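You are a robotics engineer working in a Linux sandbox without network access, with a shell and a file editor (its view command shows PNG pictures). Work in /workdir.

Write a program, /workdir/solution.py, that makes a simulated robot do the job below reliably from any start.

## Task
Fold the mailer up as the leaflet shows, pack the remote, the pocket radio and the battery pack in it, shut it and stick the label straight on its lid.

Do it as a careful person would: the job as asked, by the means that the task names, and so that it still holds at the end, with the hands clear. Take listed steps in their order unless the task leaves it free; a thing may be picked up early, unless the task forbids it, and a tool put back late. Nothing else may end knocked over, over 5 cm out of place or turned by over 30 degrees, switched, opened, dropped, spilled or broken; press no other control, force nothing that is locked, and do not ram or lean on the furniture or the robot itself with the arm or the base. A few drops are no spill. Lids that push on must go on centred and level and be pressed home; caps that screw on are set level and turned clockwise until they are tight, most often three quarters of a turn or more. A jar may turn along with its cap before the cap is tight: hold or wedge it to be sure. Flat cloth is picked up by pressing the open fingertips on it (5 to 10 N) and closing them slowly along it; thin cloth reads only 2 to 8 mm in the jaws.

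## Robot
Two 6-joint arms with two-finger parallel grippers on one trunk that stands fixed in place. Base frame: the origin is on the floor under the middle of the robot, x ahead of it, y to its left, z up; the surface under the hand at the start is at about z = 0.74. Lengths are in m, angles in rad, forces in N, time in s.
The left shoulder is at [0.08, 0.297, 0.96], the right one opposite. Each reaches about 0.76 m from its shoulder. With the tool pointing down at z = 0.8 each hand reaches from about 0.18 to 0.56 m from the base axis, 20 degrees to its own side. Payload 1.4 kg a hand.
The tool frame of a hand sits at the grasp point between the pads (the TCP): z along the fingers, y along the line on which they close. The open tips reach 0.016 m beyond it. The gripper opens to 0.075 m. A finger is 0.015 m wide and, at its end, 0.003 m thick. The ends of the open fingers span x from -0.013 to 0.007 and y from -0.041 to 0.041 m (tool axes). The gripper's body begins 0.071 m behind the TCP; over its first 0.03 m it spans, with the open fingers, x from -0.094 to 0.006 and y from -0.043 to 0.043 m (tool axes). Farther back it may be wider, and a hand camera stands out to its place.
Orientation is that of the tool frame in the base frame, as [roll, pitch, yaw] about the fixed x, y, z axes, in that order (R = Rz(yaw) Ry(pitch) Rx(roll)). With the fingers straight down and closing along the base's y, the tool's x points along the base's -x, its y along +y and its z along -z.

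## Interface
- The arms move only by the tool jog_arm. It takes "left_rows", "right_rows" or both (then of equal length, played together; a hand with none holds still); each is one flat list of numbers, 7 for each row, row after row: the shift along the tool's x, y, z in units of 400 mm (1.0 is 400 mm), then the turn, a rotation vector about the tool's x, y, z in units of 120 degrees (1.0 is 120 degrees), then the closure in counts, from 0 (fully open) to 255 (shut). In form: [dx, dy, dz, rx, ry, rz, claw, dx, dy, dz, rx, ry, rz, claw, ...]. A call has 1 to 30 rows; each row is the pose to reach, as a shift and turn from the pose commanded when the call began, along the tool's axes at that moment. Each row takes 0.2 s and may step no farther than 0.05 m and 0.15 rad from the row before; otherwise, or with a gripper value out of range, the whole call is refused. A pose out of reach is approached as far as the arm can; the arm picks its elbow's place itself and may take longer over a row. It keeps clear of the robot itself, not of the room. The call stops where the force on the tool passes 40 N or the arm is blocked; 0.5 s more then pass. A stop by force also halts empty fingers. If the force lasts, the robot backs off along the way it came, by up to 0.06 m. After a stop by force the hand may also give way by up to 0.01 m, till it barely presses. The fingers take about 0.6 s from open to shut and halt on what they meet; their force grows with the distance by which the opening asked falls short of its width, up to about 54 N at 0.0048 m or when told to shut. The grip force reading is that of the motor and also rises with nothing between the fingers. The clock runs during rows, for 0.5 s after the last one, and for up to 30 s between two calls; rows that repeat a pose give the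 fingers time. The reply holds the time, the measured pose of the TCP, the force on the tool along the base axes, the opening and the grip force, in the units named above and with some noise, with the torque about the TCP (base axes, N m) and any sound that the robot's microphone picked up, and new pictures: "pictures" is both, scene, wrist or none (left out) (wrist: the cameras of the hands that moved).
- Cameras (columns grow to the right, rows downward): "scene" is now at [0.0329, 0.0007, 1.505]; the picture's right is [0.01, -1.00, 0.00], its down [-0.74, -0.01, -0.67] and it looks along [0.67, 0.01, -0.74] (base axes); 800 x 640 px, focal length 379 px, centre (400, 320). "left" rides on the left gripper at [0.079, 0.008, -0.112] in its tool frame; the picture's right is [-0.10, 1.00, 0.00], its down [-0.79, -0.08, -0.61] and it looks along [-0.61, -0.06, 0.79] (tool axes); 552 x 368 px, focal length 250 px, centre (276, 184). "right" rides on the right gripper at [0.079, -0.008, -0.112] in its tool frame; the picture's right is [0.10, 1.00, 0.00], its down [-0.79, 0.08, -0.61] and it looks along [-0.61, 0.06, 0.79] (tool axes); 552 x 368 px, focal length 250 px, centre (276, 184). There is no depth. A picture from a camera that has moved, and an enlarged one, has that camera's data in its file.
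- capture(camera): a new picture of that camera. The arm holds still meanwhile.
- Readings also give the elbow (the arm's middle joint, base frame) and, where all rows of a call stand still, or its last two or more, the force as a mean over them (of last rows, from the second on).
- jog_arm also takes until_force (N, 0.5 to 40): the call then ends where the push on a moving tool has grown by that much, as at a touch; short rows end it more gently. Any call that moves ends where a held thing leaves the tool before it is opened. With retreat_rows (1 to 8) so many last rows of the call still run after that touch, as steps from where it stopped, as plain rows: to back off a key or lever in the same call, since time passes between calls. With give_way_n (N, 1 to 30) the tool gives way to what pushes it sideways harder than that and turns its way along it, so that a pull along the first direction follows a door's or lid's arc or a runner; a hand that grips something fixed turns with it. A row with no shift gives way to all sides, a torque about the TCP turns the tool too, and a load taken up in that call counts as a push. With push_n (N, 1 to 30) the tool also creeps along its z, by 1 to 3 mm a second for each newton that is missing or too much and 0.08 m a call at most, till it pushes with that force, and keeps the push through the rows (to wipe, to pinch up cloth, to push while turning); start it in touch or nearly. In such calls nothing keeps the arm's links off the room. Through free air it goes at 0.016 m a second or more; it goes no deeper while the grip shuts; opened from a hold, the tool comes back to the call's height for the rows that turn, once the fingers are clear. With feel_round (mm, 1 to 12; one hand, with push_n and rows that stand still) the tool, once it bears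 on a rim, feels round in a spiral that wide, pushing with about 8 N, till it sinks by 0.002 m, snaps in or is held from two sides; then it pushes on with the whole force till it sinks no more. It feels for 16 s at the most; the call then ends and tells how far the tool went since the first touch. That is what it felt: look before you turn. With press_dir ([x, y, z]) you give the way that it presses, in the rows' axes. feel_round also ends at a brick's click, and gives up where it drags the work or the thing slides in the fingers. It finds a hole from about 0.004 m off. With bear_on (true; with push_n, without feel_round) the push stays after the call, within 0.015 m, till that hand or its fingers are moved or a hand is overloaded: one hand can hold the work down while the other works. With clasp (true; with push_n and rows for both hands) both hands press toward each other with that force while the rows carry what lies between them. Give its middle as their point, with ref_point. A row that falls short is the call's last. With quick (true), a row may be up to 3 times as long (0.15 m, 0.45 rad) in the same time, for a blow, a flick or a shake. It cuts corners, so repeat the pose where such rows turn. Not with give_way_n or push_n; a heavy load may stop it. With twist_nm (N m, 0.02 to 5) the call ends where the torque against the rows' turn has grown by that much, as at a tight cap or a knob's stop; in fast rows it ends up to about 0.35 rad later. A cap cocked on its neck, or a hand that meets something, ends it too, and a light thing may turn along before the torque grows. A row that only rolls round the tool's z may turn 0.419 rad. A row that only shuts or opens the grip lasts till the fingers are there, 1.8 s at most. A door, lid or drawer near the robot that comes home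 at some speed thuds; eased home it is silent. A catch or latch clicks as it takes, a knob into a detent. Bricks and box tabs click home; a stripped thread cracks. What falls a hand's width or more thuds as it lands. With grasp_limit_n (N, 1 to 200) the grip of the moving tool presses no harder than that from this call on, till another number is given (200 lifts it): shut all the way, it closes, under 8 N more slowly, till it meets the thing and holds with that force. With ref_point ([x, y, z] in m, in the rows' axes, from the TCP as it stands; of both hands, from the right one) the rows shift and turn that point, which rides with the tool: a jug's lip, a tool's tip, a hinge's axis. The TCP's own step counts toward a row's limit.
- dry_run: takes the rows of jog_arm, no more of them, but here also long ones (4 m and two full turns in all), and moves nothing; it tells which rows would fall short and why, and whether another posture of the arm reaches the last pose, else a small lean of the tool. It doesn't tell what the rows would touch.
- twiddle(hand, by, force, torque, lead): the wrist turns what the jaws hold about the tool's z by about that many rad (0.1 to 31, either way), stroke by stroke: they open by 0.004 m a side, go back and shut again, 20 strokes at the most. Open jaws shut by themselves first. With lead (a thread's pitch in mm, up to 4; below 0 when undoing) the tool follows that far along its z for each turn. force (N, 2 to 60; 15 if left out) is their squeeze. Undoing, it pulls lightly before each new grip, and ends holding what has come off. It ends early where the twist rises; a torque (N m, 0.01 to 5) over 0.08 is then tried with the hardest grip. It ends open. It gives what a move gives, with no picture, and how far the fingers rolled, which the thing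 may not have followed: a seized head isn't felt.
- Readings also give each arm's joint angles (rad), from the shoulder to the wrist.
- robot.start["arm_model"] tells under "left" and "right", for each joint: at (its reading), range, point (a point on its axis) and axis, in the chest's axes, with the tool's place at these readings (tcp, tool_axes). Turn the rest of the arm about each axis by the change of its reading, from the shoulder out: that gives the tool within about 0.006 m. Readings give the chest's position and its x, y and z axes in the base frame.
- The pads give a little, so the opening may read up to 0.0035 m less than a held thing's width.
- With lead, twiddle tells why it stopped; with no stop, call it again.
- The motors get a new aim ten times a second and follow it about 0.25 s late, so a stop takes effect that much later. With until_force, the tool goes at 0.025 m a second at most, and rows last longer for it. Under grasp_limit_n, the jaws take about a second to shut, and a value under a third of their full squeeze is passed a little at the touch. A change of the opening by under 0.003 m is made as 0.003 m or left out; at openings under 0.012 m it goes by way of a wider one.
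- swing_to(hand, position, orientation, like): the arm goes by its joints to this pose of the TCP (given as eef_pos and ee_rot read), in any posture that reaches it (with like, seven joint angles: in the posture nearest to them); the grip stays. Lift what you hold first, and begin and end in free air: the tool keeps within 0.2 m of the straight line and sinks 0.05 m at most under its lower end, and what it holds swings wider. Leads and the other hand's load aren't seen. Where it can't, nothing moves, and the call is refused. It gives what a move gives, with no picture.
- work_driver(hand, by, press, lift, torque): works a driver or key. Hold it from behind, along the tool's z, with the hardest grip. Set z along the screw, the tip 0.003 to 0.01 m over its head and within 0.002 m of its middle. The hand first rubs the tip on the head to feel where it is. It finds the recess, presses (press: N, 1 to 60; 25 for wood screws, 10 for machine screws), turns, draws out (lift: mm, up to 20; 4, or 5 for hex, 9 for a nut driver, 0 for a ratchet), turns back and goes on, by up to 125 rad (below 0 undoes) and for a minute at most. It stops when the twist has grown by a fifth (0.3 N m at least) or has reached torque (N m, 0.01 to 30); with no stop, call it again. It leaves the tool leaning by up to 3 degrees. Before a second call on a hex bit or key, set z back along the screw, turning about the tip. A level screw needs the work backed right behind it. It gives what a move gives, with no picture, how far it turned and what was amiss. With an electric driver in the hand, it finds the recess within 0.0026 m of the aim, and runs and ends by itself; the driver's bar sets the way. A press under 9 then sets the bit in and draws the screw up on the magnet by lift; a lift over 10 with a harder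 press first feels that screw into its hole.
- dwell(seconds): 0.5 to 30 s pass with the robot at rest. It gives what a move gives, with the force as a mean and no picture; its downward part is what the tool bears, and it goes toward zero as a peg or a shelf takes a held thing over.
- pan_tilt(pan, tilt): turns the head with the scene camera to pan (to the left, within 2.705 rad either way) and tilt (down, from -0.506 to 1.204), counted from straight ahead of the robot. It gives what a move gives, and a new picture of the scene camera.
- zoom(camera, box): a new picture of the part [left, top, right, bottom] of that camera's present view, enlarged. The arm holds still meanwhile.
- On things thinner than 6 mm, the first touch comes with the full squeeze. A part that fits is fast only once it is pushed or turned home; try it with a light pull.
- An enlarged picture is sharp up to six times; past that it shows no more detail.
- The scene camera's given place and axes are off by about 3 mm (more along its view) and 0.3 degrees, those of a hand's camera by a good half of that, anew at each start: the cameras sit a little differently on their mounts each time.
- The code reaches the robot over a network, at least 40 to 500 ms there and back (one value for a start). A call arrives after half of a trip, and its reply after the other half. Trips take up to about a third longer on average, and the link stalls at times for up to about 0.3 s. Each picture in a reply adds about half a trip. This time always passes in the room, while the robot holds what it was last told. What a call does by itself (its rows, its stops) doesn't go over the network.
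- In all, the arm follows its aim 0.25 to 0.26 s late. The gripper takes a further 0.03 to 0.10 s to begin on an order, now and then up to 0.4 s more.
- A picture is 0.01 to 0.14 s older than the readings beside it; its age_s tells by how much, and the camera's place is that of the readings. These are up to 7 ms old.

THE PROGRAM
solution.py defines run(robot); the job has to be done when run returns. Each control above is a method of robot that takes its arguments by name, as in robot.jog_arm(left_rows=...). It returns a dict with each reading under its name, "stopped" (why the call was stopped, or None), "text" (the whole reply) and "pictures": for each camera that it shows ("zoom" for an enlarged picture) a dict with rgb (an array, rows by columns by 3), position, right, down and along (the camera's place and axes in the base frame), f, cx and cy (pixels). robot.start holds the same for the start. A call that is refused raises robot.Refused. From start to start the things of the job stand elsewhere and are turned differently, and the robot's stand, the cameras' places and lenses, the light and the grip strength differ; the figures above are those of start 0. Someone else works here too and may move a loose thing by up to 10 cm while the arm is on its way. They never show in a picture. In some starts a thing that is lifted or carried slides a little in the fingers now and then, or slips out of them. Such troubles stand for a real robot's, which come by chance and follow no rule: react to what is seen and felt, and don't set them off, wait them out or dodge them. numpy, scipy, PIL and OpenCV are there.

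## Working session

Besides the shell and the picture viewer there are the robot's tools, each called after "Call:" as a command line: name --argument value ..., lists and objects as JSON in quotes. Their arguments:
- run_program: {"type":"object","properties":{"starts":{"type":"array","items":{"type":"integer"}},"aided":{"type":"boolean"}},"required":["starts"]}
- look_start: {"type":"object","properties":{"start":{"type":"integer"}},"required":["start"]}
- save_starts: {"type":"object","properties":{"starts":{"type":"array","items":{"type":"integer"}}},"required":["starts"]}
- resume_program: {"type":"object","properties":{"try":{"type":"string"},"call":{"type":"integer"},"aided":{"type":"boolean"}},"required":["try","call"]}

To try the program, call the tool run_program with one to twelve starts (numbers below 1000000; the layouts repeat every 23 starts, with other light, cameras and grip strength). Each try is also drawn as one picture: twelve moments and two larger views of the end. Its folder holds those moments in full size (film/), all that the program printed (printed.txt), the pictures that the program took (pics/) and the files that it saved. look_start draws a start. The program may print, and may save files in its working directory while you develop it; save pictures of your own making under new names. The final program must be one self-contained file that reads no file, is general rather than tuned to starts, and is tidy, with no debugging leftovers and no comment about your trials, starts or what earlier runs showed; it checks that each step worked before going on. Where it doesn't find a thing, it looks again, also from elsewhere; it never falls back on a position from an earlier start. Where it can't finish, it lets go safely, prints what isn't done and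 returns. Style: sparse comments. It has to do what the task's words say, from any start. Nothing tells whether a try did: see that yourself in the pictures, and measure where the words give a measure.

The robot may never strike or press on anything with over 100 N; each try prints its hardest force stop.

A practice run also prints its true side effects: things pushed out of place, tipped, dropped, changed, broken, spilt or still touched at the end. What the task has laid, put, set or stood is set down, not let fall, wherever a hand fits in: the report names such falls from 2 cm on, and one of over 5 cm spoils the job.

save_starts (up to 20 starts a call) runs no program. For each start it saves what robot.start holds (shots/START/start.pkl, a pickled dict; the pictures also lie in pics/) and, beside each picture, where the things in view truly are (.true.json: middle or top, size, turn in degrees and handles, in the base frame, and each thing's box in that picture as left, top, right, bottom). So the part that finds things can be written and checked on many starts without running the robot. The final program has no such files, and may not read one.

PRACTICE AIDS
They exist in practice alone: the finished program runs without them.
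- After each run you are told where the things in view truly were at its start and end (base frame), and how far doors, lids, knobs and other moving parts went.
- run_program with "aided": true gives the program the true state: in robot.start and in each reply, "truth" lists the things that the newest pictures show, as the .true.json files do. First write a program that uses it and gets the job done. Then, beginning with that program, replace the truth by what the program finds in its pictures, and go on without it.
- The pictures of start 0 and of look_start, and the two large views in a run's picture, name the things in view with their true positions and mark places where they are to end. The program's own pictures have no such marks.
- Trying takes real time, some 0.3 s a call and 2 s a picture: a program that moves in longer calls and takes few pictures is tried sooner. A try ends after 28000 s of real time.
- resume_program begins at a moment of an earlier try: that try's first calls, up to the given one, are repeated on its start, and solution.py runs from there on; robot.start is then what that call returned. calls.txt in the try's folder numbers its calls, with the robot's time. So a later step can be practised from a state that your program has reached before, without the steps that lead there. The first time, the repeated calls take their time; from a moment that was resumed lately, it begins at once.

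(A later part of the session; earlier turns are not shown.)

Call:
run_program --starts '[12,13,14,15,16,17,18,19,20,21,22]' --aided true

```text
start 12: the program ran to its end; ended at 13 s after 13 calls; force stops 0; side effects: none; picture: runs/057_start12/film.png
truly, at the start (base frame, m): mailer middle [0.449, 0.077, 0.741], turned -110.0 degrees; remote middle [0.414, 0.432, 0.748], turned 77.0 degrees; mailer inside top [0.452, 0.076, 0.743], turned -110.0 degrees; pocket radio middle [0.545, 0.373, 0.749], turned -29.0 degrees; battery pack middle [0.657, 0.389, 0.748], turned 9.0 degrees; label middle [0.668, -0.373, 0.815], turned -53.0 degrees; mailer right front ear middle [0.316, -0.012, 0.741], turned to -0.0 degrees (shut 90.0, open 0.0); mailer right wall top middle [0.391, -0.085, 0.741], turned to 0.0 degrees (shut 90.0, open 0.0); mailer right outer wall middle [0.403, -0.051, 0.741], turned to 0.0 degrees (shut 90.0, open 0.0); mailer right inner wall middle [0.379, -0.118, 0.741], turned to 0.0 degrees (shut 90.0, open 0.0); mailer front wall middle [0.358, 0.109, 0.741], turned to 0.0 degrees (shut 90.0, open 0.0); mailer right back ear middle [0.495, -0.076, 0.741], turned to 0.0 degrees (shut 90.0, open 0.0); mailer back wall middle [0.54, 0.045, 0.741], turned to -0.0 degrees (shut 90.0, open 0.0); mailer left front ear middle [0.402, 0.23, 0.741], turned to -0.0 degrees (shut 90.0, open 0.0); mailer left outer wall middle [0.494, 0.205, 0.741], turned to 0.0 degrees (shut 90.0, open 0.0); mailer right lid wing middle [0.591, -0.097, 0.741], turned to 0.0 degrees (shut 90.0, open 0.0)
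truly, at the end (base frame, m): mailer middle [0.449, 0.077, 0.741], turned -110.0 degrees; remote middle [0.414, 0.432, 0.748], turned 77.0 degrees; mailer inside top [0.452, 0.076, 0.743], turned -110.0 degrees; pocket radio middle [0.545, 0.373, 0.749], turned -29.0 degrees; battery pack middle [0.657, 0.389, 0.748], turned 9.0 degrees; label middle [0.668, -0.373, 0.815], turned -53.0 degrees; mailer left front ear middle [0.402, 0.23, 0.741], turned to -0.0 degrees (shut 90.0, open 0.0); mailer right inner wall middle [0.379, -0.118, 0.741], turned to 0.0 degrees (shut 90.0, open 0.0); mailer left inner wall middle [0.518, 0.272, 0.741], turned to 0.0 degrees (shut 90.0, open 0.0)
truly, parts that move: mailer right front ear turns from 90 (shut) to 0 (open) degrees: -0 at the start, -0 to -0 on the way, -0 at the end; mailer right wall top turns from 90 (shut) to 0 (open) degrees: 0 at the start, 0 to 0 on the way, 0 at the end; mailer right outer wall turns from 90 (shut) to 0 (open) degrees: 0 at the start, 0 to 0 on the way, 0 at the end; mailer right inner wall turns from 90 (shut) to 0 (open) degrees: 0 at the start, 0 to 0 on the way, 0 at the end; mailer front wall turns from 90 (shut) to 0 (open) degrees: 0 at the start, 0 to 0 on the way, 0 at the end; mailer right back ear turns from 90 (shut) to 0 (open) degrees: 0 at the start, 0 to 0 on the way, 0 at the end; mailer back wall turns from 90 (shut) to 0 (open) degrees: -0 at the start, -0 to -0 on the way, -0 at the end; mailer left front ear turns from 90 (shut) to 0 (open) degrees: -0 at the start, -0 to -0 on the way, -0 at the end
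blank [0.4455 0.078  0.74  ] -109.59032391496176 fix [ 0.0012  0.0002 -0.0022] [-0.0308 -0.1542  0.    ] 0.9702970297029703
low [ 0.33  -0.676] high [0.948 0.62 ] leaflet [0.9304 0.0304 0.89  ] [0.1    0.2386 0.15  ]
10 THING0 label [665 -372 127] true [668 -373 815 -53 0] 
11 THING1 remote [412 433 75] true [414 432 748 77 0] 
12 THING2 radio [542 374 150] true [545 373 749 -29 0] 
13 THING3 battery pack [655 391 9] true [657 389 748 9 0]

start 13: the program ran to its end; ended at 8 s after 13 calls; force stops 0; side effects: none; picture: runs/057_start13/film.png
truly, at the start (base frame, m): mailer middle [0.336, -0.076, 0.741], turned -77.0 degrees; remote middle [0.413, 0.374, 0.748], turned 177.0 degrees; mailer inside top [0.34, -0.075, 0.743], turned -77.0 degrees; pocket radio middle [0.288, 0.27, 0.749], turned 45.0 degrees; battery pack middle [0.471, 0.227, 0.748], turned -144.0 degrees; label middle [0.542, -0.438, 0.815], turned -72.0 degrees; mailer front wall middle [0.243, -0.099, 0.741], turned to 0.0 degrees (shut 90.0, open 0.0); mailer left inner wall middle [0.288, 0.125, 0.741], turned to 0.0 degrees (shut 90.0, open 0.0); mailer right outer wall middle [0.368, -0.209, 0.741], turned to 0.0 degrees (shut 90.0, open 0.0); mailer right front ear middle [0.274, -0.224, 0.741], turned to -0.0 degrees (shut 90.0, open 0.0); mailer left wall top middle [0.296, 0.091, 0.741], turned to 0.0 degrees (shut 90.0, open 0.0); mailer back wall middle [0.43, -0.054, 0.741], turned to -0.0 degrees (shut 90.0, open 0.0); mailer left outer wall middle [0.305, 0.056, 0.741], turned to 0.0 degrees (shut 90.0, open 0.0); mailer right wall top middle [0.376, -0.243, 0.741], turned to 0.0 degrees (shut 90.0, open 0.0); mailer left front ear middle [0.214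, 0.027, 0.741], turned to -0.0 degrees (shut 90.0, open 0.0); mailer right back ear middle [0.459, -0.179, 0.741], turned to 0.0 degrees (shut 90.0, open 0.0)
truly, at the end (base frame, m): mailer middle [0.336, -0.076, 0.741], turned -77.0 degrees; remote middle [0.413, 0.374, 0.748], turned 177.0 degrees; mailer inside top [0.34, -0.075, 0.743], turned -77.0 degrees; pocket radio middle [0.288, 0.27, 0.749], turned 45.0 degrees; battery pack middle [0.471, 0.227, 0.748], turned -144.0 degrees; label middle [0.542, -0.438, 0.815], turned -72.0 degrees; mailer right front ear middle [0.274, -0.224, 0.741], turned to -0.0 degrees (shut 90.0, open 0.0); mailer right inner wall middle [0.384, -0.278, 0.741], turned to 0.0 degrees (shut 90.0, open 0.0); mailer right wall top middle [0.376, -0.243, 0.741], turned to 0.0 degrees (shut 90.0, open 0.0); mailer right outer wall middle [0.368, -0.209, 0.741], turned to 0.0 degrees (shut 90.0, open 0.0); mailer front wall middle [0.243, -0.099, 0.741], turned to 0.0 degrees (shut 90.0, open 0.0); mailer left inner wall middle [0.288, 0.125, 0.741], turned to 0.0 degrees (shut 90.0, open 0.0); label feeder middle [0.566, -0.431, 0.777], turned -72.0 degrees; mailer right back ear middle [0.459, -0.179, 0.741], turned to 0.0 degrees (shut 90.0, open 0.0)
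truly, parts that move: mailer front wall turns from 90 (shut) to 0 (open) degrees: 0 at the start, 0 to 0 on the way, 0 at the end; mailer left inner wall turns from 90 (shut) to 0 (open) degrees: 0 at the start, 0 to 0 on the way, 0 at the end; mailer right outer wall turns from 90 (shut) to 0 (open) degrees: 0 at the start, 0 to 0 on the way, 0 at the end; mailer right front ear turns from 90 (shut) to 0 (open) degrees: -0 at the start, -0 to -0 on the way, -0 at the end; mailer left wall top turns from 90 (shut) to 0 (open) degrees: 0 at the start, 0 to 0 on the way, 0 at the end; mailer back wall turns from 90 (shut) to 0 (open) degrees: -0 at the start, -0 to -0 on the way, -0 at the end; mailer left outer wall turns from 90 (shut) to 0 (open) degrees: 0 at the start, 0 to 0 on the way, 0 at the end; mailer right wall top turns from 90 (shut) to 0 (open) degrees: 0 at the start, 0 to 0 on the way, 0 at the end
blank [ 0.3372 -0.0791  0.74  ] -76.47713850277565 fix [-0.0006  0.0002  0.0014] [ 0.0291  0.155  -0.0001] 0.95
low [ 0.201 -0.73 ] high [0.93  0.563] leaflet [ 0.832  -0.1625  0.89  ] [0.1    0.2581 0.15  ]
10 THING0 label [544 -442 108] true [542 -438 815 -72 0] 
11 THING1 remote [414 371 -2] true [413 374 748 177 0] 
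12 THING2 radio [289 268 45] true [288 270 749 45 0] 
13 THING3 battery pack [472 225 36] true [471 227 748 -144 0]

start 14: the program ran to its end; ended at 12 s after 13 calls; force stops 0; side effects: none; picture: runs/057_start14/film.png
truly, at the start (base frame, m): mailer middle [0.423, -0.101, 0.741], turned -118.0 degrees; remote middle [0.63, 0.218, 0.748], turned 175.0 degrees; mailer inside top [0.427, -0.103, 0.743], turned -118.0 degrees; pocket radio middle [0.491, 0.216, 0.749], turned 69.0 degrees; battery pack middle [0.648, -0.001, 0.748], turned -24.0 degrees; label middle [0.567, -0.483, 0.815], turned -50.0 degrees; mailer right outer wall middle [0.36, -0.222, 0.741], turned to 0.0 degrees (shut 90.0, open 0.0); mailer right wall top middle [0.343, -0.253, 0.741], turned to 0.0 degrees (shut 90.0, open 0.0); mailer right inner wall middle [0.327, -0.285, 0.741], turned to 0.0 degrees (shut 90.0, open 0.0); mailer left front ear middle [0.399, 0.057, 0.741], turned to -0.0 degrees (shut 90.0, open 0.0); mailer right front ear middle [0.279, -0.171, 0.741], turned to -0.0 degrees (shut 90.0, open 0.0); mailer right back ear middle [0.448, -0.259, 0.741], turned to 0.0 degrees (shut 90.0, open 0.0); mailer front wall middle [0.338, -0.056, 0.741], turned to 0.0 degrees (shut 90.0, open 0.0); mailer left outer wall middle [0.487, 0.019, 0.741], turned to 0.0 degrees (shut 90.0, open 0.0); mailer back wall middle [0.509, -0.146, 0.741], turned to -0.0 degrees (shut 90.0, open 0.0); mailer left wall top middle [0.503, 0.051, 0.741], turned to 0.0 degrees (shut 90.0, open 0.0)
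truly, at the end (base frame, m): mailer middle [0.423, -0.101, 0.741], turned -118.0 degrees; remote middle [0.63, 0.218, 0.748], turned 175.0 degrees; mailer inside top [0.427, -0.103, 0.743], turned -118.0 degrees; pocket radio middle [0.491, 0.216, 0.749], turned 69.0 degrees; battery pack middle [0.648, -0.001, 0.748], turned -24.0 degrees; label middle [0.567, -0.483, 0.815], turned -50.0 degrees; mailer right inner wall middle [0.327, -0.285, 0.741], turned to 0.0 degrees (shut 90.0, open 0.0); mailer right wall top middle [0.343, -0.253, 0.741], turned to 0.0 degrees (shut 90.0, open 0.0); mailer right outer wall middle [0.36, -0.222, 0.741], turned to 0.0 degrees (shut 90.0, open 0.0); mailer right front ear middle [0.279, -0.171, 0.741], turned to -0.0 degrees (shut 90.0, open 0.0); mailer right back ear middle [0.448, -0.259, 0.741], turned to 0.0 degrees (shut 90.0, open 0.0); mailer right lid wing middle [0.539, -0.294, 0.741], turned to 0.0 degrees (shut 90.0, open 0.0); label feeder middle [0.587, -0.467, 0.777], turned -50.0 degrees
truly, parts that move: mailer right outer wall turns from 90 (shut) to 0 (open) degrees: 0 at the start, 0 to 0 on the way, 0 at the end; mailer right wall top turns from 90 (shut) to 0 (open) degrees: 0 at the start, 0 to 0 on the way, 0 at the end; mailer right inner wall turns from 90 (shut) to 0 (open) degrees: 0 at the start, 0 to 0 on the way, 0 at the end; mailer left front ear turns from 90 (shut) to 0 (open) degrees: -0 at the start, -0 to -0 on the way, -0 at the end; mailer right front ear turns from 90 (shut) to 0 (open) degrees: -0 at the start, -0 to -0 on the way, -0 at the end; mailer right back ear turns from 90 (shut) to 0 (open) degrees: 0 at the start, 0 to 0 on the way, 0 at the end; mailer front wall turns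 from 90 (shut) to 0 (open) degrees: 0 at the start, 0 to 0 on the way, 0 at the end; mailer left outer wall turns from 90 (shut) to 0 (open) degrees: 0 at the start, 0 to 0 on the way, 0 at the end
blank [ 0.4202 -0.1011  0.74  ] -118.09856089494731 fix [-0.001   0.0003  0.0018] [-0.0069 -0.1272  0.0001] 0.966996699669967
low [ 0.279 -0.778] high [0.948 0.518] leaflet [ 0.9212 -0.2109  0.89  ] [0.1    0.2392 0.15  ]
10 THING0 label [562 -485 129] true [567 -483 815 -50 0] 
11 THING1 remote [629 217 175] true [630 218 748 175 0] 
12 THING2 radio [490 216 69] true [491 216 749 69 0] 
13 THING3 battery pack [646 -2 156] true [648 -1 748 -24 0]

start 15: the program ran to its end; ended at 10 s after 13 calls; force stops 0; side effects: none; picture: runs/057_start15/film.png
truly, at the start (base frame, m): mailer middle [0.49, 0.039, 0.741], turned 37.0 degrees; remote middle [0.481, 0.398, 0.748], turned -100.0 degrees; mailer inside top [0.488, 0.042, 0.743], turned 37.0 degrees; pocket radio middle [0.605, 0.378, 0.749], turned -82.0 degrees; battery pack middle [0.603, 0.478, 0.748], turned 123.0 degrees; label middle [0.436, -0.329, 0.815], turned -82.0 degrees; mailer left inner wall middle [0.325, -0.086, 0.741], turned to 0.0 degrees (shut 90.0, open 0.0); mailer left wall top middle [0.353, -0.065, 0.741], turned to 0.0 degrees (shut 90.0, open 0.0); mailer left back ear middle [0.33, 0.037, 0.741], turned to 0.0 degrees (shut 90.0, open 0.0); mailer left outer wall middle [0.382, -0.043, 0.741], turned to -0.0 degrees (shut 90.0, open 0.0); mailer left lid wing middle [0.282, 0.122, 0.741], turned to 0.0 degrees (shut 90.0, open 0.0); mailer left front ear middle [0.445, -0.115, 0.741], turned to -0.0 degrees (shut 90.0, open 0.0); mailer back wall middle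 [0.432, 0.116, 0.741], turned to -0.0 degrees (shut 90.0, open 0.0); mailer lid middle [0.375, 0.191, 0.741], turned to -0.0 degrees (shut 90.0, open 0.0); mailer front wall middle [0.549, -0.038, 0.741], turned to 0.0 degrees (shut 90.0, open 0.0); label feeder middle [0.461, -0.325, 0.777], turned -82.0 degrees
truly, at the end (base frame, m): mailer middle [0.49, 0.039, 0.741], turned 37.0 degrees; remote middle [0.481, 0.398, 0.748], turned -100.0 degrees; mailer inside top [0.488, 0.042, 0.743], turned 37.0 degrees; pocket radio middle [0.605, 0.378, 0.749], turned -82.0 degrees; battery pack middle [0.603, 0.478, 0.748], turned 123.0 degrees; label middle [0.436, -0.329, 0.815], turned -82.0 degrees; mailer tuck flap middle [0.32, 0.264, 0.741], turned to -0.0 degrees (shut 90.0, open 0.0); label feeder middle [0.461, -0.325, 0.777], turned -82.0 degrees; mailer lid middle [0.375, 0.191, 0.741], turned to -0.0 degrees (shut 90.0, open 0.0); mailer right lid wing middle [0.467, 0.262, 0.741], turned to 0.0 degrees (shut 90.0, open 0.0); mailer left lid wing middle [0.282, 0.122, 0.741], turned to 0.0 degrees (shut 90.0, open 0.0); mailer left inner wall middle [0.325, -0.086, 0.741], turned to 0.0 degrees (shut 90.0, open 0.0)
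truly, parts that move: mailer left inner wall turns from 90 (shut) to 0 (open) degrees: 0 at the start, 0 to 0 on the way, 0 at the end; mailer left wall top turns from 90 (shut) to 0 (open) degrees: 0 at the start, 0 to 0 on the way, 0 at the end; mailer left back ear turns from 90 (shut) to 0 (open) degrees: 0 at the start, 0 to 0 on the way, 0 at the end; mailer left outer wall turns from 90 (shut) to 0 (open) degrees: -0 at the start, -0 to -0 on the way, -0 at the end; mailer left lid wing turns from 90 (shut) to 0 (open) degrees: 0 at the start, 0 to 0 on the way, 0 at the end; mailer left front ear turns from 90 (shut) to 0 (open) degrees: -0 at the start, -0 to -0 on the way, -0 at the end; mailer back wall turns from 90 (shut) to 0 (open) degrees: -0 at the start, -0 to -0 on the way, -0 at the end; mailer lid turns from 90 (shut) to 0 (open) degrees: -0 at the start, -0 to -0 on the way, -0 at the end
blank [0.4998 0.0391 0.74  ] 37.03072243520743 fix [-0.006  -0.0005  0.0093] [0.0158 0.3483 0.0005] 0.9603960396039604
low [ 0.342 -0.577] high [0.948 0.719] leaflet [0.9656 0.0277 0.89  ] [0.1    0.2305 0.15  ]
10 THING0 label [445 -328 98] true [436 -329 815 -82 0] 
11 THING1 remote [490 397 79] true [481 398 748 -100 0] 
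12 THING2 radio [615 379 97] true [605 378 749 -82 0] 
13 THING3 battery pack [614 479 123] true [603 478 748 123 0]

start 16: the program ran to its end; ended at 10 s after 13 calls; force stops 0; side effects: none; picture: runs/057_start16/film.png
truly, at the start (base frame, m): mailer middle [0.389, 0.08, 0.741], turned -97.0 degrees; remote middle [0.581, 0.38, 0.748], turned 16.0 degrees; mailer inside top [0.393, 0.079, 0.743], turned -97.0 degrees; pocket radio middle [0.404, 0.416, 0.749], turned 90.0 degrees; battery pack middle [0.562, 0.246, 0.748], turned 178.0 degrees; label middle [0.485, -0.21, 0.815], turned -111.0 degrees; mailer left front ear middle [0.311, 0.219, 0.741], turned to -0.0 degrees (shut 90.0, open 0.0); mailer left inner wall middle [0.415, 0.285, 0.741], turned to 0.0 degrees (shut 90.0, open 0.0); mailer left wall top middle [0.411, 0.25, 0.741], turned to 0.0 degrees (shut 90.0, open 0.0); mailer left outer wall middle [0.406, 0.215, 0.741], turned to 0.0 degrees (shut 90.0, open 0.0); mailer front wall middle [0.294, 0.092, 0.741], turned to 0.0 degrees (shut 90.0, open 0.0); mailer left back ear middle [0.5, 0.195, 0.741], turned to 0.0 degrees (shut 90.0, open 0.0); label feeder middle [0.509, -0.219, 0.777], turned -111.0 degrees; mailer right inner wall middle [0.363, -0.126, 0.741], turned to 0.0 degrees (shut 90.0, open 0.0); mailer back wall middle [0.485, 0.068, 0.741], turned to -0.0 degrees (shut 90.0, open 0.0); mailer right wall top middle [0.368, -0.091, 0.741], turned to 0.0 degrees (shut 90.0, open 0.0)
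truly, at the end (base frame, m): mailer middle [0.389, 0.08, 0.741], turned -97.0 degrees; remote middle [0.581, 0.38, 0.748], turned 16.0 degrees; mailer inside top [0.393, 0.079, 0.743], turned -97.0 degrees; pocket radio middle [0.404, 0.416, 0.749], turned 90.0 degrees; battery pack middle [0.562, 0.246, 0.748], turned 178.0 degrees; label middle [0.485, -0.21, 0.815], turned -111.0 degrees; mailer left front ear middle [0.311, 0.219, 0.741], turned to -0.0 degrees (shut 90.0, open 0.0); mailer left inner wall middle [0.415, 0.285, 0.741], turned to 0.0 degrees (shut 90.0, open 0.0); mailer left wall top middle [0.411, 0.25, 0.741], turned to 0.0 degrees (shut 90.0, open 0.0); mailer right inner wall middle [0.363, -0.126, 0.741], turned to 0.0 degrees (shut 90.0, open 0.0); mailer left outer wall middle [0.406, 0.215, 0.741], turned to 0.0 degrees (shut 90.0, open 0.0); label feeder middle [0.509, -0.219, 0.777], turned -111.0 degrees; mailer right wall top middle [0.368, -0.091, 0.741], turned to 0.0 degrees (shut 90.0, open 0.0)
truly, parts that move: mailer left front ear turns from 90 (shut) to 0 (open) degrees: -0 at the start, -0 to -0 on the way, -0 at the end; mailer left inner wall turns from 90 (shut) to 0 (open) degrees: 0 at the start, 0 to 0 on the way, 0 at the end; mailer left wall top turns from 90 (shut) to 0 (open) degrees: 0 at the start, 0 to 0 on the way, 0 at the end; mailer left outer wall turns from 90 (shut) to 0 (open) degrees: 0 at the start, 0 to 0 on the way, 0 at the end; mailer front wall turns from 90 (shut) to 0 (open) degrees: 0 at the start, 0 to 0 on the way, 0 at the end; mailer left back ear turns from 90 (shut) to 0 (open) degrees: 0 at the start, 0 to 0 on the way, 0 at the end; mailer right inner wall turns from 90 (shut)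 to 0 (open) degrees: 0 at the start, 0 to 0 on the way, 0 at the end; mailer back wall turns from 90 (shut) to 0 (open) degrees: -0 at the start, -0 to -0 on the way, -0 at the end
blank [0.3871 0.0835 0.74  ] -97.30013345646704 fix [-0.0008 -0.0002  0.0016] [-0.0553 -0.192  -0.0001] 0.9735973597359736
low [ 0.231 -0.622] high [0.948 0.671] leaflet [0.8302 0.0762 0.89  ] [0.1    0.2553 0.15  ]
10 THING0 label [482 -207 69] true [485 -210 815 -111 0] 
11 THING1 remote [580 384 17] true [581 380 748 16 0] 
12 THING2 radio [403 420 89] true [404 416 749 90 0] 
13 THING3 battery pack [560 250 -1] true [562 246 748 178 0]

start 17: the program ran to its end; ended at 9 s after 13 calls; force stops 0; side effects: none; picture: runs/057_start17/film.png
truly, at the start (base frame, m): mailer middle [0.451, 0.028, 0.741], turned 156.0 degrees; remote middle [0.39, 0.325, 0.748], turned 90.0 degrees; mailer inside top [0.449, 0.024, 0.743], turned 156.0 degrees; pocket radio middle [0.521, 0.345, 0.749], turned -101.0 degrees; battery pack middle [0.549, 0.239, 0.748], turned 156.0 degrees; label middle [0.405, -0.385, 0.815], turned -90.0 degrees; mailer right front ear middle [0.373, 0.168, 0.741], turned to -0.0 degrees (shut 90.0, open 0.0); mailer right inner wall middle [0.262, 0.114, 0.741], turned to 0.0 degrees (shut 90.0, open 0.0); mailer right wall top middle [0.294, 0.099, 0.741], turned to 0.0 degrees (shut 90.0, open 0.0); mailer right outer wall middle [0.327, 0.084, 0.741], turned to 0.0 degrees (shut 90.0, open 0.0); mailer right lid wing middle [0.266, -0.099, 0.741], turned to 0.0 degrees (shut 90.0, open 0.0); mailer right back ear middle [0.294, -0.006, 0.741], turned to 0.0 degrees (shut 90.0, open 0.0); mailer front wall middle [0.491, 0.116, 0.741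], turned to 0.0 degrees (shut 90.0, open 0.0); mailer lid middle [0.372, -0.146, 0.741], turned to 0.0 degrees (shut 90.0, open 0.0); mailer back wall middle [0.411, -0.06, 0.741], turned to -0.0 degrees (shut 90.0, open 0.0); mailer tuck flap middle [0.334, -0.229, 0.741], turned to -0.0 degrees (shut 90.0, open 0.0)
truly, at the end (base frame, m): mailer middle [0.451, 0.028, 0.741], turned 156.0 degrees; remote middle [0.39, 0.325, 0.748], turned 90.0 degrees; mailer inside top [0.449, 0.024, 0.743], turned 156.0 degrees; pocket radio middle [0.521, 0.345, 0.749], turned -101.0 degrees; battery pack middle [0.549, 0.239, 0.748], turned 156.0 degrees; label middle [0.405, -0.385, 0.815], turned -90.0 degrees; label feeder middle [0.431, -0.385, 0.777], turned -90.0 degrees; mailer tuck flap middle [0.334, -0.229, 0.741], turned to -0.0 degrees (shut 90.0, open 0.0); mailer lid middle [0.372, -0.146, 0.741], turned to 0.0 degrees (shut 90.0, open 0.0); mailer right lid wing middle [0.266, -0.099, 0.741], turned to 0.0 degrees (shut 90.0, open 0.0); mailer right front ear middle [0.373, 0.168, 0.741], turned to -0.0 degrees (shut 90.0, open 0.0); mailer right inner wall middle [0.262, 0.114, 0.741], turned to 0.0 degrees (shut 90.0, open 0.0); mailer left lid wing middle [0.477, -0.195, 0.741], turned to 0.0 degrees (shut 90.0, open 0.0)
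truly, parts that move: mailer right front ear turns from 90 (shut) to 0 (open) degrees: -0 at the start, -0 to -0 on the way, -0 at the end; mailer right inner wall turns from 90 (shut) to 0 (open) degrees: 0 at the start, 0 to 0 on the way, 0 at the end; mailer right wall top turns from 90 (shut) to 0 (open) degrees: 0 at the start, 0 to 0 on the way, 0 at the end; mailer right outer wall turns from 90 (shut) to 0 (open) degrees: 0 at the start, 0 to 0 on the way, 0 at the end; mailer right lid wing turns from 90 (shut) to 0 (open) degrees: 0 at the start, 0 to 0 on the way, 0 at the end; mailer right back ear turns from 90 (shut) to 0 (open) degrees: 0 at the start, 0 to 0 on the way, 0 at the end; mailer front wall turns from 90 (shut) to 0 (open) degrees: 0 at the start, 0 to 0 on the way, 0 at the end; mailer lid turns from 90 (shut) to 0 (open) degrees: 0 at the start, 0 to 0 on the way, 0 at the end
blank [0.453  0.0269 0.74  ] 155.62706118010297 fix [ 0.0001  0.     -0.0002] [0.2301 0.0315 0.0002] 0.9636963696369637
low [ 0.201 -0.679] high [0.93  0.614] leaflet [ 0.834 -0.026  0.89 ] [0.1   0.258 0.15 ]
10 THING0 label [408 -386 90] true [405 -385 815 -90 0] 
11 THING1 remote [392 324 89] true [390 325 748 90 0] 
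12 THING2 radio [523 344 79] true [521 345 749 -101 0] 
13 THING3 battery pack [552 238 66] true [549 239 748 156 0]

start 18: the program ran to its end; ended at 7 s after 13 calls; force stops 0; side effects: none; picture: runs/057_start18/film.png
truly, at the start (base frame, m): mailer middle [0.453, -0.076, 0.741], turned -135.0 degrees; remote middle [0.331, 0.255, 0.748], turned 85.0 degrees; mailer inside top [0.456, -0.078, 0.743], turned -135.0 degrees; pocket radio middle [0.321, 0.115, 0.749], turned -89.0 degrees; battery pack middle [0.465, 0.25, 0.748], turned -41.0 degrees; label middle [0.356, -0.505, 0.815], turned -78.0 degrees; mailer right front ear middle [0.295, -0.099, 0.741], turned to -0.0 degrees (shut 90.0, open 0.0); mailer left front ear middle [0.477, 0.083, 0.741], turned to -0.0 degrees (shut 90.0, open 0.0); mailer right outer wall middle [0.357, -0.172, 0.741], turned to 0.0 degrees (shut 90.0, open 0.0); mailer right wall top middle [0.331, -0.197, 0.741], turned to 0.0 degrees (shut 90.0, open 0.0); mailer right inner wall middle [0.306, -0.222, 0.741], turned to 0.0 degrees (shut 90.0, open 0.0); mailer front wall middle [0.385, -0.007, 0.741], turned to 0.0 degrees (shut 90.0, open 0.0); mailer right back ear middle [0.429, -0.234, 0.741], turned to 0.0 degrees (shut 90.0, open 0.0); mailer left outer wall middle [0.549, 0.02, 0.741], turned to 0.0 degrees (shut 90.0, open 0.0); mailer left wall top middle [0.575, 0.046, 0.741], turned to 0.0 degrees (shut 90.0, open 0.0); mailer back wall middle [0.521, -0.144, 0.741], turned to -0.0 degrees (shut 90.0, open 0.0)
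truly, at the end (base frame, m): mailer middle [0.453, -0.076, 0.741], turned -135.0 degrees; remote middle [0.331, 0.255, 0.748], turned 85.0 degrees; mailer inside top [0.456, -0.078, 0.743], turned -135.0 degrees; pocket radio middle [0.321, 0.115, 0.749], turned -89.0 degrees; battery pack middle [0.465, 0.25, 0.748], turned -41.0 degrees; label middle [0.356, -0.505, 0.815], turned -78.0 degrees; label feeder middle [0.382, -0.5, 0.777], turned -78.0 degrees; mailer right inner wall middle [0.306, -0.222, 0.741], turned to 0.0 degrees (shut 90.0, open 0.0); mailer right wall top middle [0.331, -0.197, 0.741], turned to 0.0 degrees (shut 90.0, open 0.0); mailer right outer wall middle [0.357, -0.172, 0.741], turned to 0.0 degrees (shut 90.0, open 0.0); mailer right back ear middle [0.429, -0.234, 0.741], turned to 0.0 degrees (shut 90.0, open 0.0); mailer right lid wing middle [0.506, -0.294, 0.741], turned to 0.0 degrees (shut 90.0, open 0.0); mailer right front ear middle [0.295, -0.099, 0.741], turned to -0.0 degrees (shut 90.0, open 0.0)
truly, parts that move: mailer right front ear turns from 90 (shut) to 0 (open) degrees: -0 at the start, -0 to -0 on the way, -0 at the end; mailer left front ear turns from 90 (shut) to 0 (open) degrees: -0 at the start, -0 to -0 on the way, -0 at the end; mailer right outer wall turns from 90 (shut) to 0 (open) degrees: 0 at the start, 0 to 0 on the way, 0 at the end; mailer right wall top turns from 90 (shut) to 0 (open) degrees: 0 at the start, 0 to 0 on the way, 0 at the end; mailer right inner wall turns from 90 (shut) to 0 (open) degrees: 0 at the start, 0 to 0 on the way, 0 at the end; mailer front wall turns from 90 (shut) to 0 (open) degrees: 0 at the start, 0 to 0 on the way, 0 at the end; mailer right back ear turns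 from 90 (shut) to 0 (open) degrees: 0 at the start, 0 to 0 on the way, 0 at the end; mailer left outer wall turns from 90 (shut) to 0 (open) degrees: 0 at the start, 0 to 0 on the way, 0 at the end
blank [ 0.4471 -0.0809  0.74  ] -135.35814985990757 fix [ 0.004  -0.0008 -0.007 ] [ 0.3894 -0.415   0.0001] 0.9702970297029703
low [ 0.225 -0.781] high [0.948 0.512] leaflet [ 0.8507 -0.0954  0.89  ] [0.1    0.2497 0.15  ]
10 THING0 label [349 -510 101] true [356 -505 815 -78 0] 
11 THING1 remote [326 248 84] true [331 255 748 85 0] 
12 THING2 radio [316 111 91] true [321 115 749 -89 0] 
13 THING3 battery pack [461 245 49] true [465 250 748 -41 0]

start 19: the program ran to its end; ended at 12 s after 13 calls; force stops 0; side effects: none; picture: runs/057_start19/film.png
truly, at the start (base frame, m): mailer middle [0.4, -0.008, 0.741], turned -72.0 degrees; remote middle [0.437, 0.304, 0.748], turned 79.0 degrees; mailer inside top [0.403, -0.007, 0.743], turned -72.0 degrees; pocket radio middle [0.678, 0.426, 0.749], turned -9.0 degrees; battery pack middle [0.538, 0.316, 0.748], turned -7.0 degrees; label middle [0.5, -0.379, 0.815], turned -53.0 degrees; label feeder middle [0.521, -0.364, 0.777], turned -53.0 degrees; mailer right front ear middle [0.35, -0.16, 0.741], turned to -0.0 degrees (shut 90.0, open 0.0); mailer right inner wall middle [0.465, -0.205, 0.741], turned to 0.0 degrees (shut 90.0, open 0.0); mailer left inner wall middle [0.334, 0.188, 0.741], turned to 0.0 degrees (shut 90.0, open 0.0); mailer right wall top middle [0.454, -0.171, 0.741], turned to 0.0 degrees (shut 90.0, open 0.0); mailer right outer wall middle [0.443, -0.137, 0.741], turned to 0.0 degrees (shut 90.0, open 0.0); mailer left wall top middle [0.345, 0.155, 0.741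], turned to 0.0 degrees (shut 90.0, open 0.0)
truly, at the end (base frame, m): mailer middle [0.4, -0.008, 0.741], turned -72.0 degrees; remote middle [0.437, 0.304, 0.748], turned 79.0 degrees; mailer inside top [0.403, -0.007, 0.743], turned -72.0 degrees; pocket radio middle [0.678, 0.426, 0.749], turned -9.0 degrees; battery pack middle [0.538, 0.316, 0.748], turned -7.0 degrees; label middle [0.5, -0.379, 0.815], turned -53.0 degrees; mailer right front ear middle [0.35, -0.16, 0.741], turned to -0.0 degrees (shut 90.0, open 0.0); mailer left inner wall middle [0.334, 0.188, 0.741], turned to 0.0 degrees (shut 90.0, open 0.0); label feeder middle [0.521, -0.364, 0.777], turned -53.0 degrees; mailer left wall top middle [0.345, 0.155, 0.741], turned to 0.0 degrees (shut 90.0, open 0.0); mailer right inner wall middle [0.465, -0.205, 0.741], turned to 0.0 degrees (shut 90.0, open 0.0); mailer right wall top middle [0.454, -0.171, 0.741], turned to 0.0 degrees (shut 90.0, open 0.0); mailer left outer wall middle [0.356, 0.121, 0.741], turned to 0.0 degrees (shut 90.0, open 0.0); mailer right outer wall middle [0.443, -0.137, 0.741], turned to 0.0 degrees (shut 90.0, open 0.0)
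truly, parts that move: mailer right front ear turns from 90 (shut) to 0 (open) degrees: -0 at the start, -0 to -0 on the way, -0 at the end; mailer right inner wall turns from 90 (shut) to 0 (open) degrees: 0 at the start, 0 to 0 on the way, 0 at the end; mailer left inner wall turns from 90 (shut) to 0 (open) degrees: 0 at the start, 0 to 0 on the way, 0 at the end; mailer right wall top turns from 90 (shut) to 0 (open) degrees: 0 at the start, 0 to 0 on the way, 0 at the end; mailer right outer wall turns from 90 (shut) to 0 (open) degrees: 0 at the start, 0 to 0 on the way, 0 at the end; mailer left wall top turns from 90 (shut) to 0 (open) degrees: 0 at the start, 0 to 0 on the way, 0 at the end; mailer left outer wall turns from 90 (shut) to 0 (open) degrees: 0 at the start, 0 to 0 on the way, 0 at the end
blank [ 0.3935 -0.0109  0.74  ] -71.6422123389893 fix [-0.0011  0.      0.0022] [ 0.0123 -0.2009 -0.0001] 0.9636963696369637
low [ 0.276 -0.628] high [0.948 0.665] leaflet [0.8858 0.0744 0.89  ] [0.1    0.2458 0.15  ]
10 THING0 label [494 -383 127] true [500 -379 815 -53 0] 
11 THING1 remote [432 300 78] true [437 304 748 79 0] 
12 THING2 radio [673 423 172] true [678 426 749 -9 0] 
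13 THING3 battery pack [534 314 -6] true [538 316 748 -7 0]

start 20: the program ran to its end; ended at 14 s after 13 calls; force stops 0; side effects: none; picture: runs/057_start20/film.png
truly, at the start (base frame, m): mailer middle [0.381, -0.013, 0.741], turned -109.0 degrees; remote middle [0.466, 0.384, 0.748], turned -158.0 degrees; mailer inside top [0.385, -0.014, 0.743], turned -109.0 degrees; pocket radio middle [0.303, 0.35, 0.749], turned -60.0 degrees; battery pack middle [0.333, 0.22, 0.748], turned 100.0 degrees; label middle [0.457, -0.351, 0.815], turned -102.0 degrees; mailer right front ear middle [0.248, -0.102, 0.741], turned to -0.0 degrees (shut 90.0, open 0.0); mailer front wall middle [0.29, 0.019, 0.741], turned to 0.0 degrees (shut 90.0, open 0.0); mailer right outer wall middle [0.336, -0.141, 0.741], turned to 0.0 degrees (shut 90.0, open 0.0); mailer right wall top middle [0.324, -0.175, 0.741], turned to 0.0 degrees (shut 90.0, open 0.0); mailer right inner wall middle [0.312, -0.208, 0.741], turned to 0.0 degrees (shut 90.0, open 0.0); mailer left front ear middle [0.334, 0.14, 0.741], turned to -0.0 degrees (shut 90.0, open 0.0); mailer right back ear middle [0.428, -0.166, 0.741], turned to 0.0 degrees (shut 90.0, open 0.0); mailer back wall middle [0.472, -0.045, 0.741], turned to -0.0 degrees (shut 90.0, open 0.0); mailer left outer wall middle [0.426, 0.115, 0.741], turned to 0.0 degrees (shut 90.0, open 0.0); mailer left wall top middle [0.438, 0.149, 0.741], turned to 0.0 degrees (shut 90.0, open 0.0)
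truly, at the end (base frame, m): mailer middle [0.381, -0.013, 0.741], turned -109.0 degrees; remote middle [0.466, 0.384, 0.748], turned -158.0 degrees; mailer inside top [0.385, -0.014, 0.743], turned -109.0 degrees; pocket radio middle [0.303, 0.35, 0.749], turned -60.0 degrees; battery pack middle [0.333, 0.22, 0.748], turned 100.0 degrees; label middle [0.457, -0.351, 0.815], turned -102.0 degrees; mailer right inner wall middle [0.312, -0.208, 0.741], turned to 0.0 degrees (shut 90.0, open 0.0); label feeder middle [0.482, -0.356, 0.777], turned -102.0 degrees; mailer right wall top middle [0.324, -0.175, 0.741], turned to 0.0 degrees (shut 90.0, open 0.0); mailer right outer wall middle [0.336, -0.141, 0.741], turned to 0.0 degrees (shut 90.0, open 0.0); mailer right front ear middle [0.248, -0.102, 0.741], turned to -0.0 degrees (shut 90.0, open 0.0); mailer right back ear middle [0.428, -0.166, 0.741], turned to 0.0 degrees (shut 90.0, open 0.0); mailer left front ear middle [0.334, 0.14, 0.741], turned to -0.0 degrees (shut 90.0, open 0.0)
truly, parts that move: mailer right front ear turns from 90 (shut) to 0 (open) degrees: -0 at the start, -0 to -0 on the way, -0 at the end; mailer front wall turns from 90 (shut) to 0 (open) degrees: 0 at the start, 0 to 0 on the way, 0 at the end; mailer right outer wall turns from 90 (shut) to 0 (open) degrees: 0 at the start, 0 to 0 on the way, 0 at the end; mailer right wall top turns from 90 (shut) to 0 (open) degrees: 0 at the start, 0 to 0 on the way, 0 at the end; mailer right inner wall turns from 90 (shut) to 0 (open) degrees: 0 at the start, 0 to 0 on the way, 0 at the end; mailer left front ear turns from 90 (shut) to 0 (open) degrees: -0 at the start, -0 to -0 on the way, -0 at the end; mailer right back ear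 turns from 90 (shut) to 0 (open) degrees: 0 at the start, 0 to 0 on the way, 0 at the end; mailer back wall turns from 90 (shut) to 0 (open) degrees: -0 at the start, -0 to -0 on the way, -0 at the end
blank [ 0.383  -0.0125  0.74  ] -109.77019735504751 fix [-0.0008  0.      0.0016] [-0.1157  0.021  -0.    ] 0.9702970297029703
low [ 0.231 -0.676] high [0.948 0.617] leaflet [ 0.8664 -0.1303  0.89  ] [0.1    0.2505 0.15  ]
10 THING0 label [457 -351 77] true [457 -351 815 -102 0] 
11 THING1 remote [470 385 22] true [466 384 748 -158 0] 
12 THING2 radio [308 352 119] true [303 350 749 -60 0] 
13 THING3 battery pack [337 221 9] true [333 220 748 100 0]

start 21: the program ran to its end; ended at 9 s after 13 calls; force stops 0; side effects: none; picture: runs/057_start21/film.png
truly, at the start (base frame, m): mailer middle [0.37, -0.042, 0.741], turned -70.0 degrees; remote middle [0.383, 0.291, 0.748], turned -82.0 degrees; mailer inside top [0.374, -0.04, 0.743], turned -70.0 degrees; pocket radio middle [0.279, 0.259, 0.749], turned -178.0 degrees; battery pack middle [0.551, 0.278, 0.748], turned -56.0 degrees; label middle [0.483, -0.35, 0.815], turned -106.0 degrees; mailer left inner wall middle [0.299, 0.153, 0.741], turned to 0.0 degrees (shut 90.0, open 0.0); mailer left wall top middle [0.311, 0.12, 0.741], turned to 0.0 degrees (shut 90.0, open 0.0); mailer left outer wall middle [0.323, 0.086, 0.741], turned to 0.0 degrees (shut 90.0, open 0.0); mailer left back ear middle [0.415, 0.112, 0.741], turned to 0.0 degrees (shut 90.0, open 0.0); mailer left lid wing middle [0.511, 0.134, 0.741], turned to 0.0 degrees (shut 90.0, open 0.0); mailer left front ear middle [0.236, 0.046, 0.741], turned to -0.0 degrees (shut 90.0, open 0.0); mailer back wall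 middle [0.461, -0.008, 0.741], turned to -0.0 degrees (shut 90.0, open 0.0); label feeder middle [0.508, -0.357, 0.777], turned -106.0 degrees; mailer lid middle [0.55, 0.024, 0.741], turned to 0.0 degrees (shut 90.0, open 0.0); mailer right front ear middle [0.325, -0.195, 0.741], turned to -0.0 degrees (shut 90.0, open 0.0)
truly, at the end (base frame, m): mailer middle [0.37, -0.042, 0.741], turned -70.0 degrees; remote middle [0.383, 0.291, 0.748], turned -82.0 degrees; mailer inside top [0.374, -0.04, 0.743], turned -70.0 degrees; pocket radio middle [0.279, 0.259, 0.749], turned -178.0 degrees; battery pack middle [0.551, 0.278, 0.748], turned -56.0 degrees; label middle [0.483, -0.35, 0.815], turned -106.0 degrees; mailer right front ear middle [0.325, -0.195, 0.741], turned to -0.0 degrees (shut 90.0, open 0.0); label feeder middle [0.508, -0.357, 0.777], turned -106.0 degrees; mailer right inner wall middle [0.441, -0.236, 0.741], turned to 0.0 degrees (shut 90.0, open 0.0); mailer right wall top middle [0.429, -0.203, 0.741], turned to 0.0 degrees (shut 90.0, open 0.0); mailer left inner wall middle [0.299, 0.153, 0.741], turned to 0.0 degrees (shut 90.0, open 0.0); mailer right outer wall middle [0.417, -0.169, 0.741], turned to 0.0 degrees (shut 90.0, open 0.0); mailer front wall middle [0.28, -0.075, 0.741], turned to 0.0 degrees (shut 90.0, open 0.0); mailer left wall top middle [0.311, 0.12, 0.741], turned to 0.0 degrees (shut 90.0, open 0.0)
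truly, parts that move: mailer left inner wall turns from 90 (shut) to 0 (open) degrees: 0 at the start, 0 to 0 on the way, 0 at the end; mailer left wall top turns from 90 (shut) to 0 (open) degrees: 0 at the start, 0 to 0 on the way, 0 at the end; mailer left outer wall turns from 90 (shut) to 0 (open) degrees: 0 at the start, 0 to 0 on the way, 0 at the end; mailer left back ear turns from 90 (shut) to 0 (open) degrees: 0 at the start, 0 to 0 on the way, 0 at the end; mailer left lid wing turns from 90 (shut) to 0 (open) degrees: 0 at the start, 0 to 0 on the way, 0 at the end; mailer left front ear turns from 90 (shut) to 0 (open) degrees: -0 at the start, -0 to -0 on the way, -0 at the end; mailer back wall turns from 90 (shut) to 0 (open) degrees: -0 at the start, -0 to -0 on the way, -0 at the end; mailer lid turns from 90 (shut) to 0 (open) degrees: 0 at the start, 0 to 0 on the way, 0 at the end
blank [ 0.3729 -0.0466  0.74  ] -70.0002918665869 fix [ 0.0001 -0.     -0.0001] [ 0.3185  0.2813 -0.0005] 0.9735973597359736
low [ 0.201 -0.733] high [0.93  0.563] leaflet [ 0.8153 -0.2148  0.89  ] [0.1    0.2627 0.15  ]
10 THING0 label [486 -356 74] true [483 -350 815 -106 0] 
11 THING1 remote [387 285 98] true [383 291 748 -82 0] 
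12 THING2 radio [283 256 2] true [279 259 749 -178 0] 
13 THING3 battery pack [555 273 35] true [551 278 748 -56 0]

start 22: the program ran to its end; ended at 6 s after 13 calls; force stops 0; side effects: none; picture: runs/057_start22/film.png
truly, at the start (base frame, m): mailer middle [0.361, 0.088, 0.741], turned -63.0 degrees; remote middle [0.274, 0.435, 0.748], turned 56.0 degrees; mailer inside top [0.365, 0.09, 0.743], turned -63.0 degrees; pocket radio middle [0.551, 0.477, 0.749], turned -37.0 degrees; battery pack middle [0.46, 0.379, 0.748], turned 178.0 degrees; label middle [0.299, -0.276, 0.815], turned -105.0 degrees; label feeder middle [0.324, -0.283, 0.777], turned -105.0 degrees; mailer left inner wall middle [0.266, 0.272, 0.741], turned to 0.0 degrees (shut 90.0, open 0.0); mailer left wall top middle [0.282, 0.241, 0.741], turned to 0.0 degrees (shut 90.0, open 0.0); mailer left back ear middle [0.387, 0.246, 0.741], turned to 0.0 degrees (shut 90.0, open 0.0); mailer left outer wall middle [0.299, 0.209, 0.741], turned to 0.0 degrees (shut 90.0, open 0.0); mailer left lid wing middle [0.479, 0.28, 0.741], turned to 0.0 degrees (shut 90.0, open 0.0); mailer left front ear middle [0.218, 0.159, 0.741], turned to -0.0 degrees (shut 90.0, open 0.0); mailer back wall middle [0.447, 0.133, 0.741], turned to -0.0 degrees (shut 90.0, open 0.0); mailer lid middle [0.531, 0.176, 0.741], turned to 0.0 degrees (shut 90.0, open 0.0); mailer right front ear middle [0.336, -0.07, 0.741], turned to -0.0 degrees (shut 90.0, open 0.0)
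truly, at the end (base frame, m): mailer middle [0.361, 0.088, 0.741], turned -63.0 degrees; remote middle [0.274, 0.435, 0.748], turned 56.0 degrees; mailer inside top [0.365, 0.09, 0.743], turned -63.0 degrees; pocket radio middle [0.551, 0.477, 0.749], turned -37.0 degrees; battery pack middle [0.46, 0.379, 0.748], turned 178.0 degrees; label middle [0.299, -0.276, 0.815], turned -105.0 degrees; label feeder middle [0.324, -0.283, 0.777], turned -105.0 degrees; mailer left inner wall middle [0.266, 0.272, 0.741], turned to 0.0 degrees (shut 90.0, open 0.0); mailer left wall top middle [0.282, 0.241, 0.741], turned to 0.0 degrees (shut 90.0, open 0.0); mailer left outer wall middle [0.299, 0.209, 0.741], turned to 0.0 degrees (shut 90.0, open 0.0); mailer left back ear middle [0.387, 0.246, 0.741], turned to 0.0 degrees (shut 90.0, open 0.0); mailer left front ear middle [0.218, 0.159, 0.741], turned to -0.0 degrees (shut 90.0, open 0.0); mailer left lid wing middle [0.479, 0.28, 0.741], turned to 0.0 degrees (shut 90.0, open 0.0); mailer right front ear middle [0.336, -0.07, 0.741], turned to -0.0 degrees (shut 90.0, open 0.0)
truly, parts that move: mailer left inner wall turns from 90 (shut) to 0 (open) degrees: 0 at the start, 0 to 0 on the way, 0 at the end; mailer left wall top turns from 90 (shut) to 0 (open) degrees: 0 at the start, 0 to 0 on the way, 0 at the end; mailer left back ear turns from 90 (shut) to 0 (open) degrees: 0 at the start, 0 to 0 on the way, 0 at the end; mailer left outer wall turns from 90 (shut) to 0 (open) degrees: 0 at the start, 0 to 0 on the way, 0 at the end; mailer left lid wing turns from 90 (shut) to 0 (open) degrees: 0 at the start, 0 to 0 on the way, 0 at the end; mailer left front ear turns from 90 (shut) to 0 (open) degrees: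 -0 at the start, -0 to -0 on the way, -0 at the end; mailer back wall turns from 90 (shut) to 0 (open) degrees: -0 at the start, -0 to -0 on the way, -0 at the end; mailer lid turns from 90 (shut) to 0 (open) degrees: 0 at the start, 0 to 0 on the way, 0 at the end
blank [0.3554 0.0943 0.74  ] -62.4571239729491 fix [-0.0018 -0.0005  0.004 ] [-0.5136 -0.241   0.0001] 0.9701986754966887
low [ 0.201 -0.571] high [0.921 0.722] leaflet [0.828 0.148 0.89 ] [0.1   0.261 0.15 ]
10 THING0 label [295 -271 74] true [299 -276 815 -105 0] 
11 THING1 remote [268 441 56] true [274 435 748 56 0] 
12 THING2 radio [544 484 143] true [551 477 749 -37 0] 
13 THING3 battery pack [454 386 -1] true [460 379 748 178 0]
```

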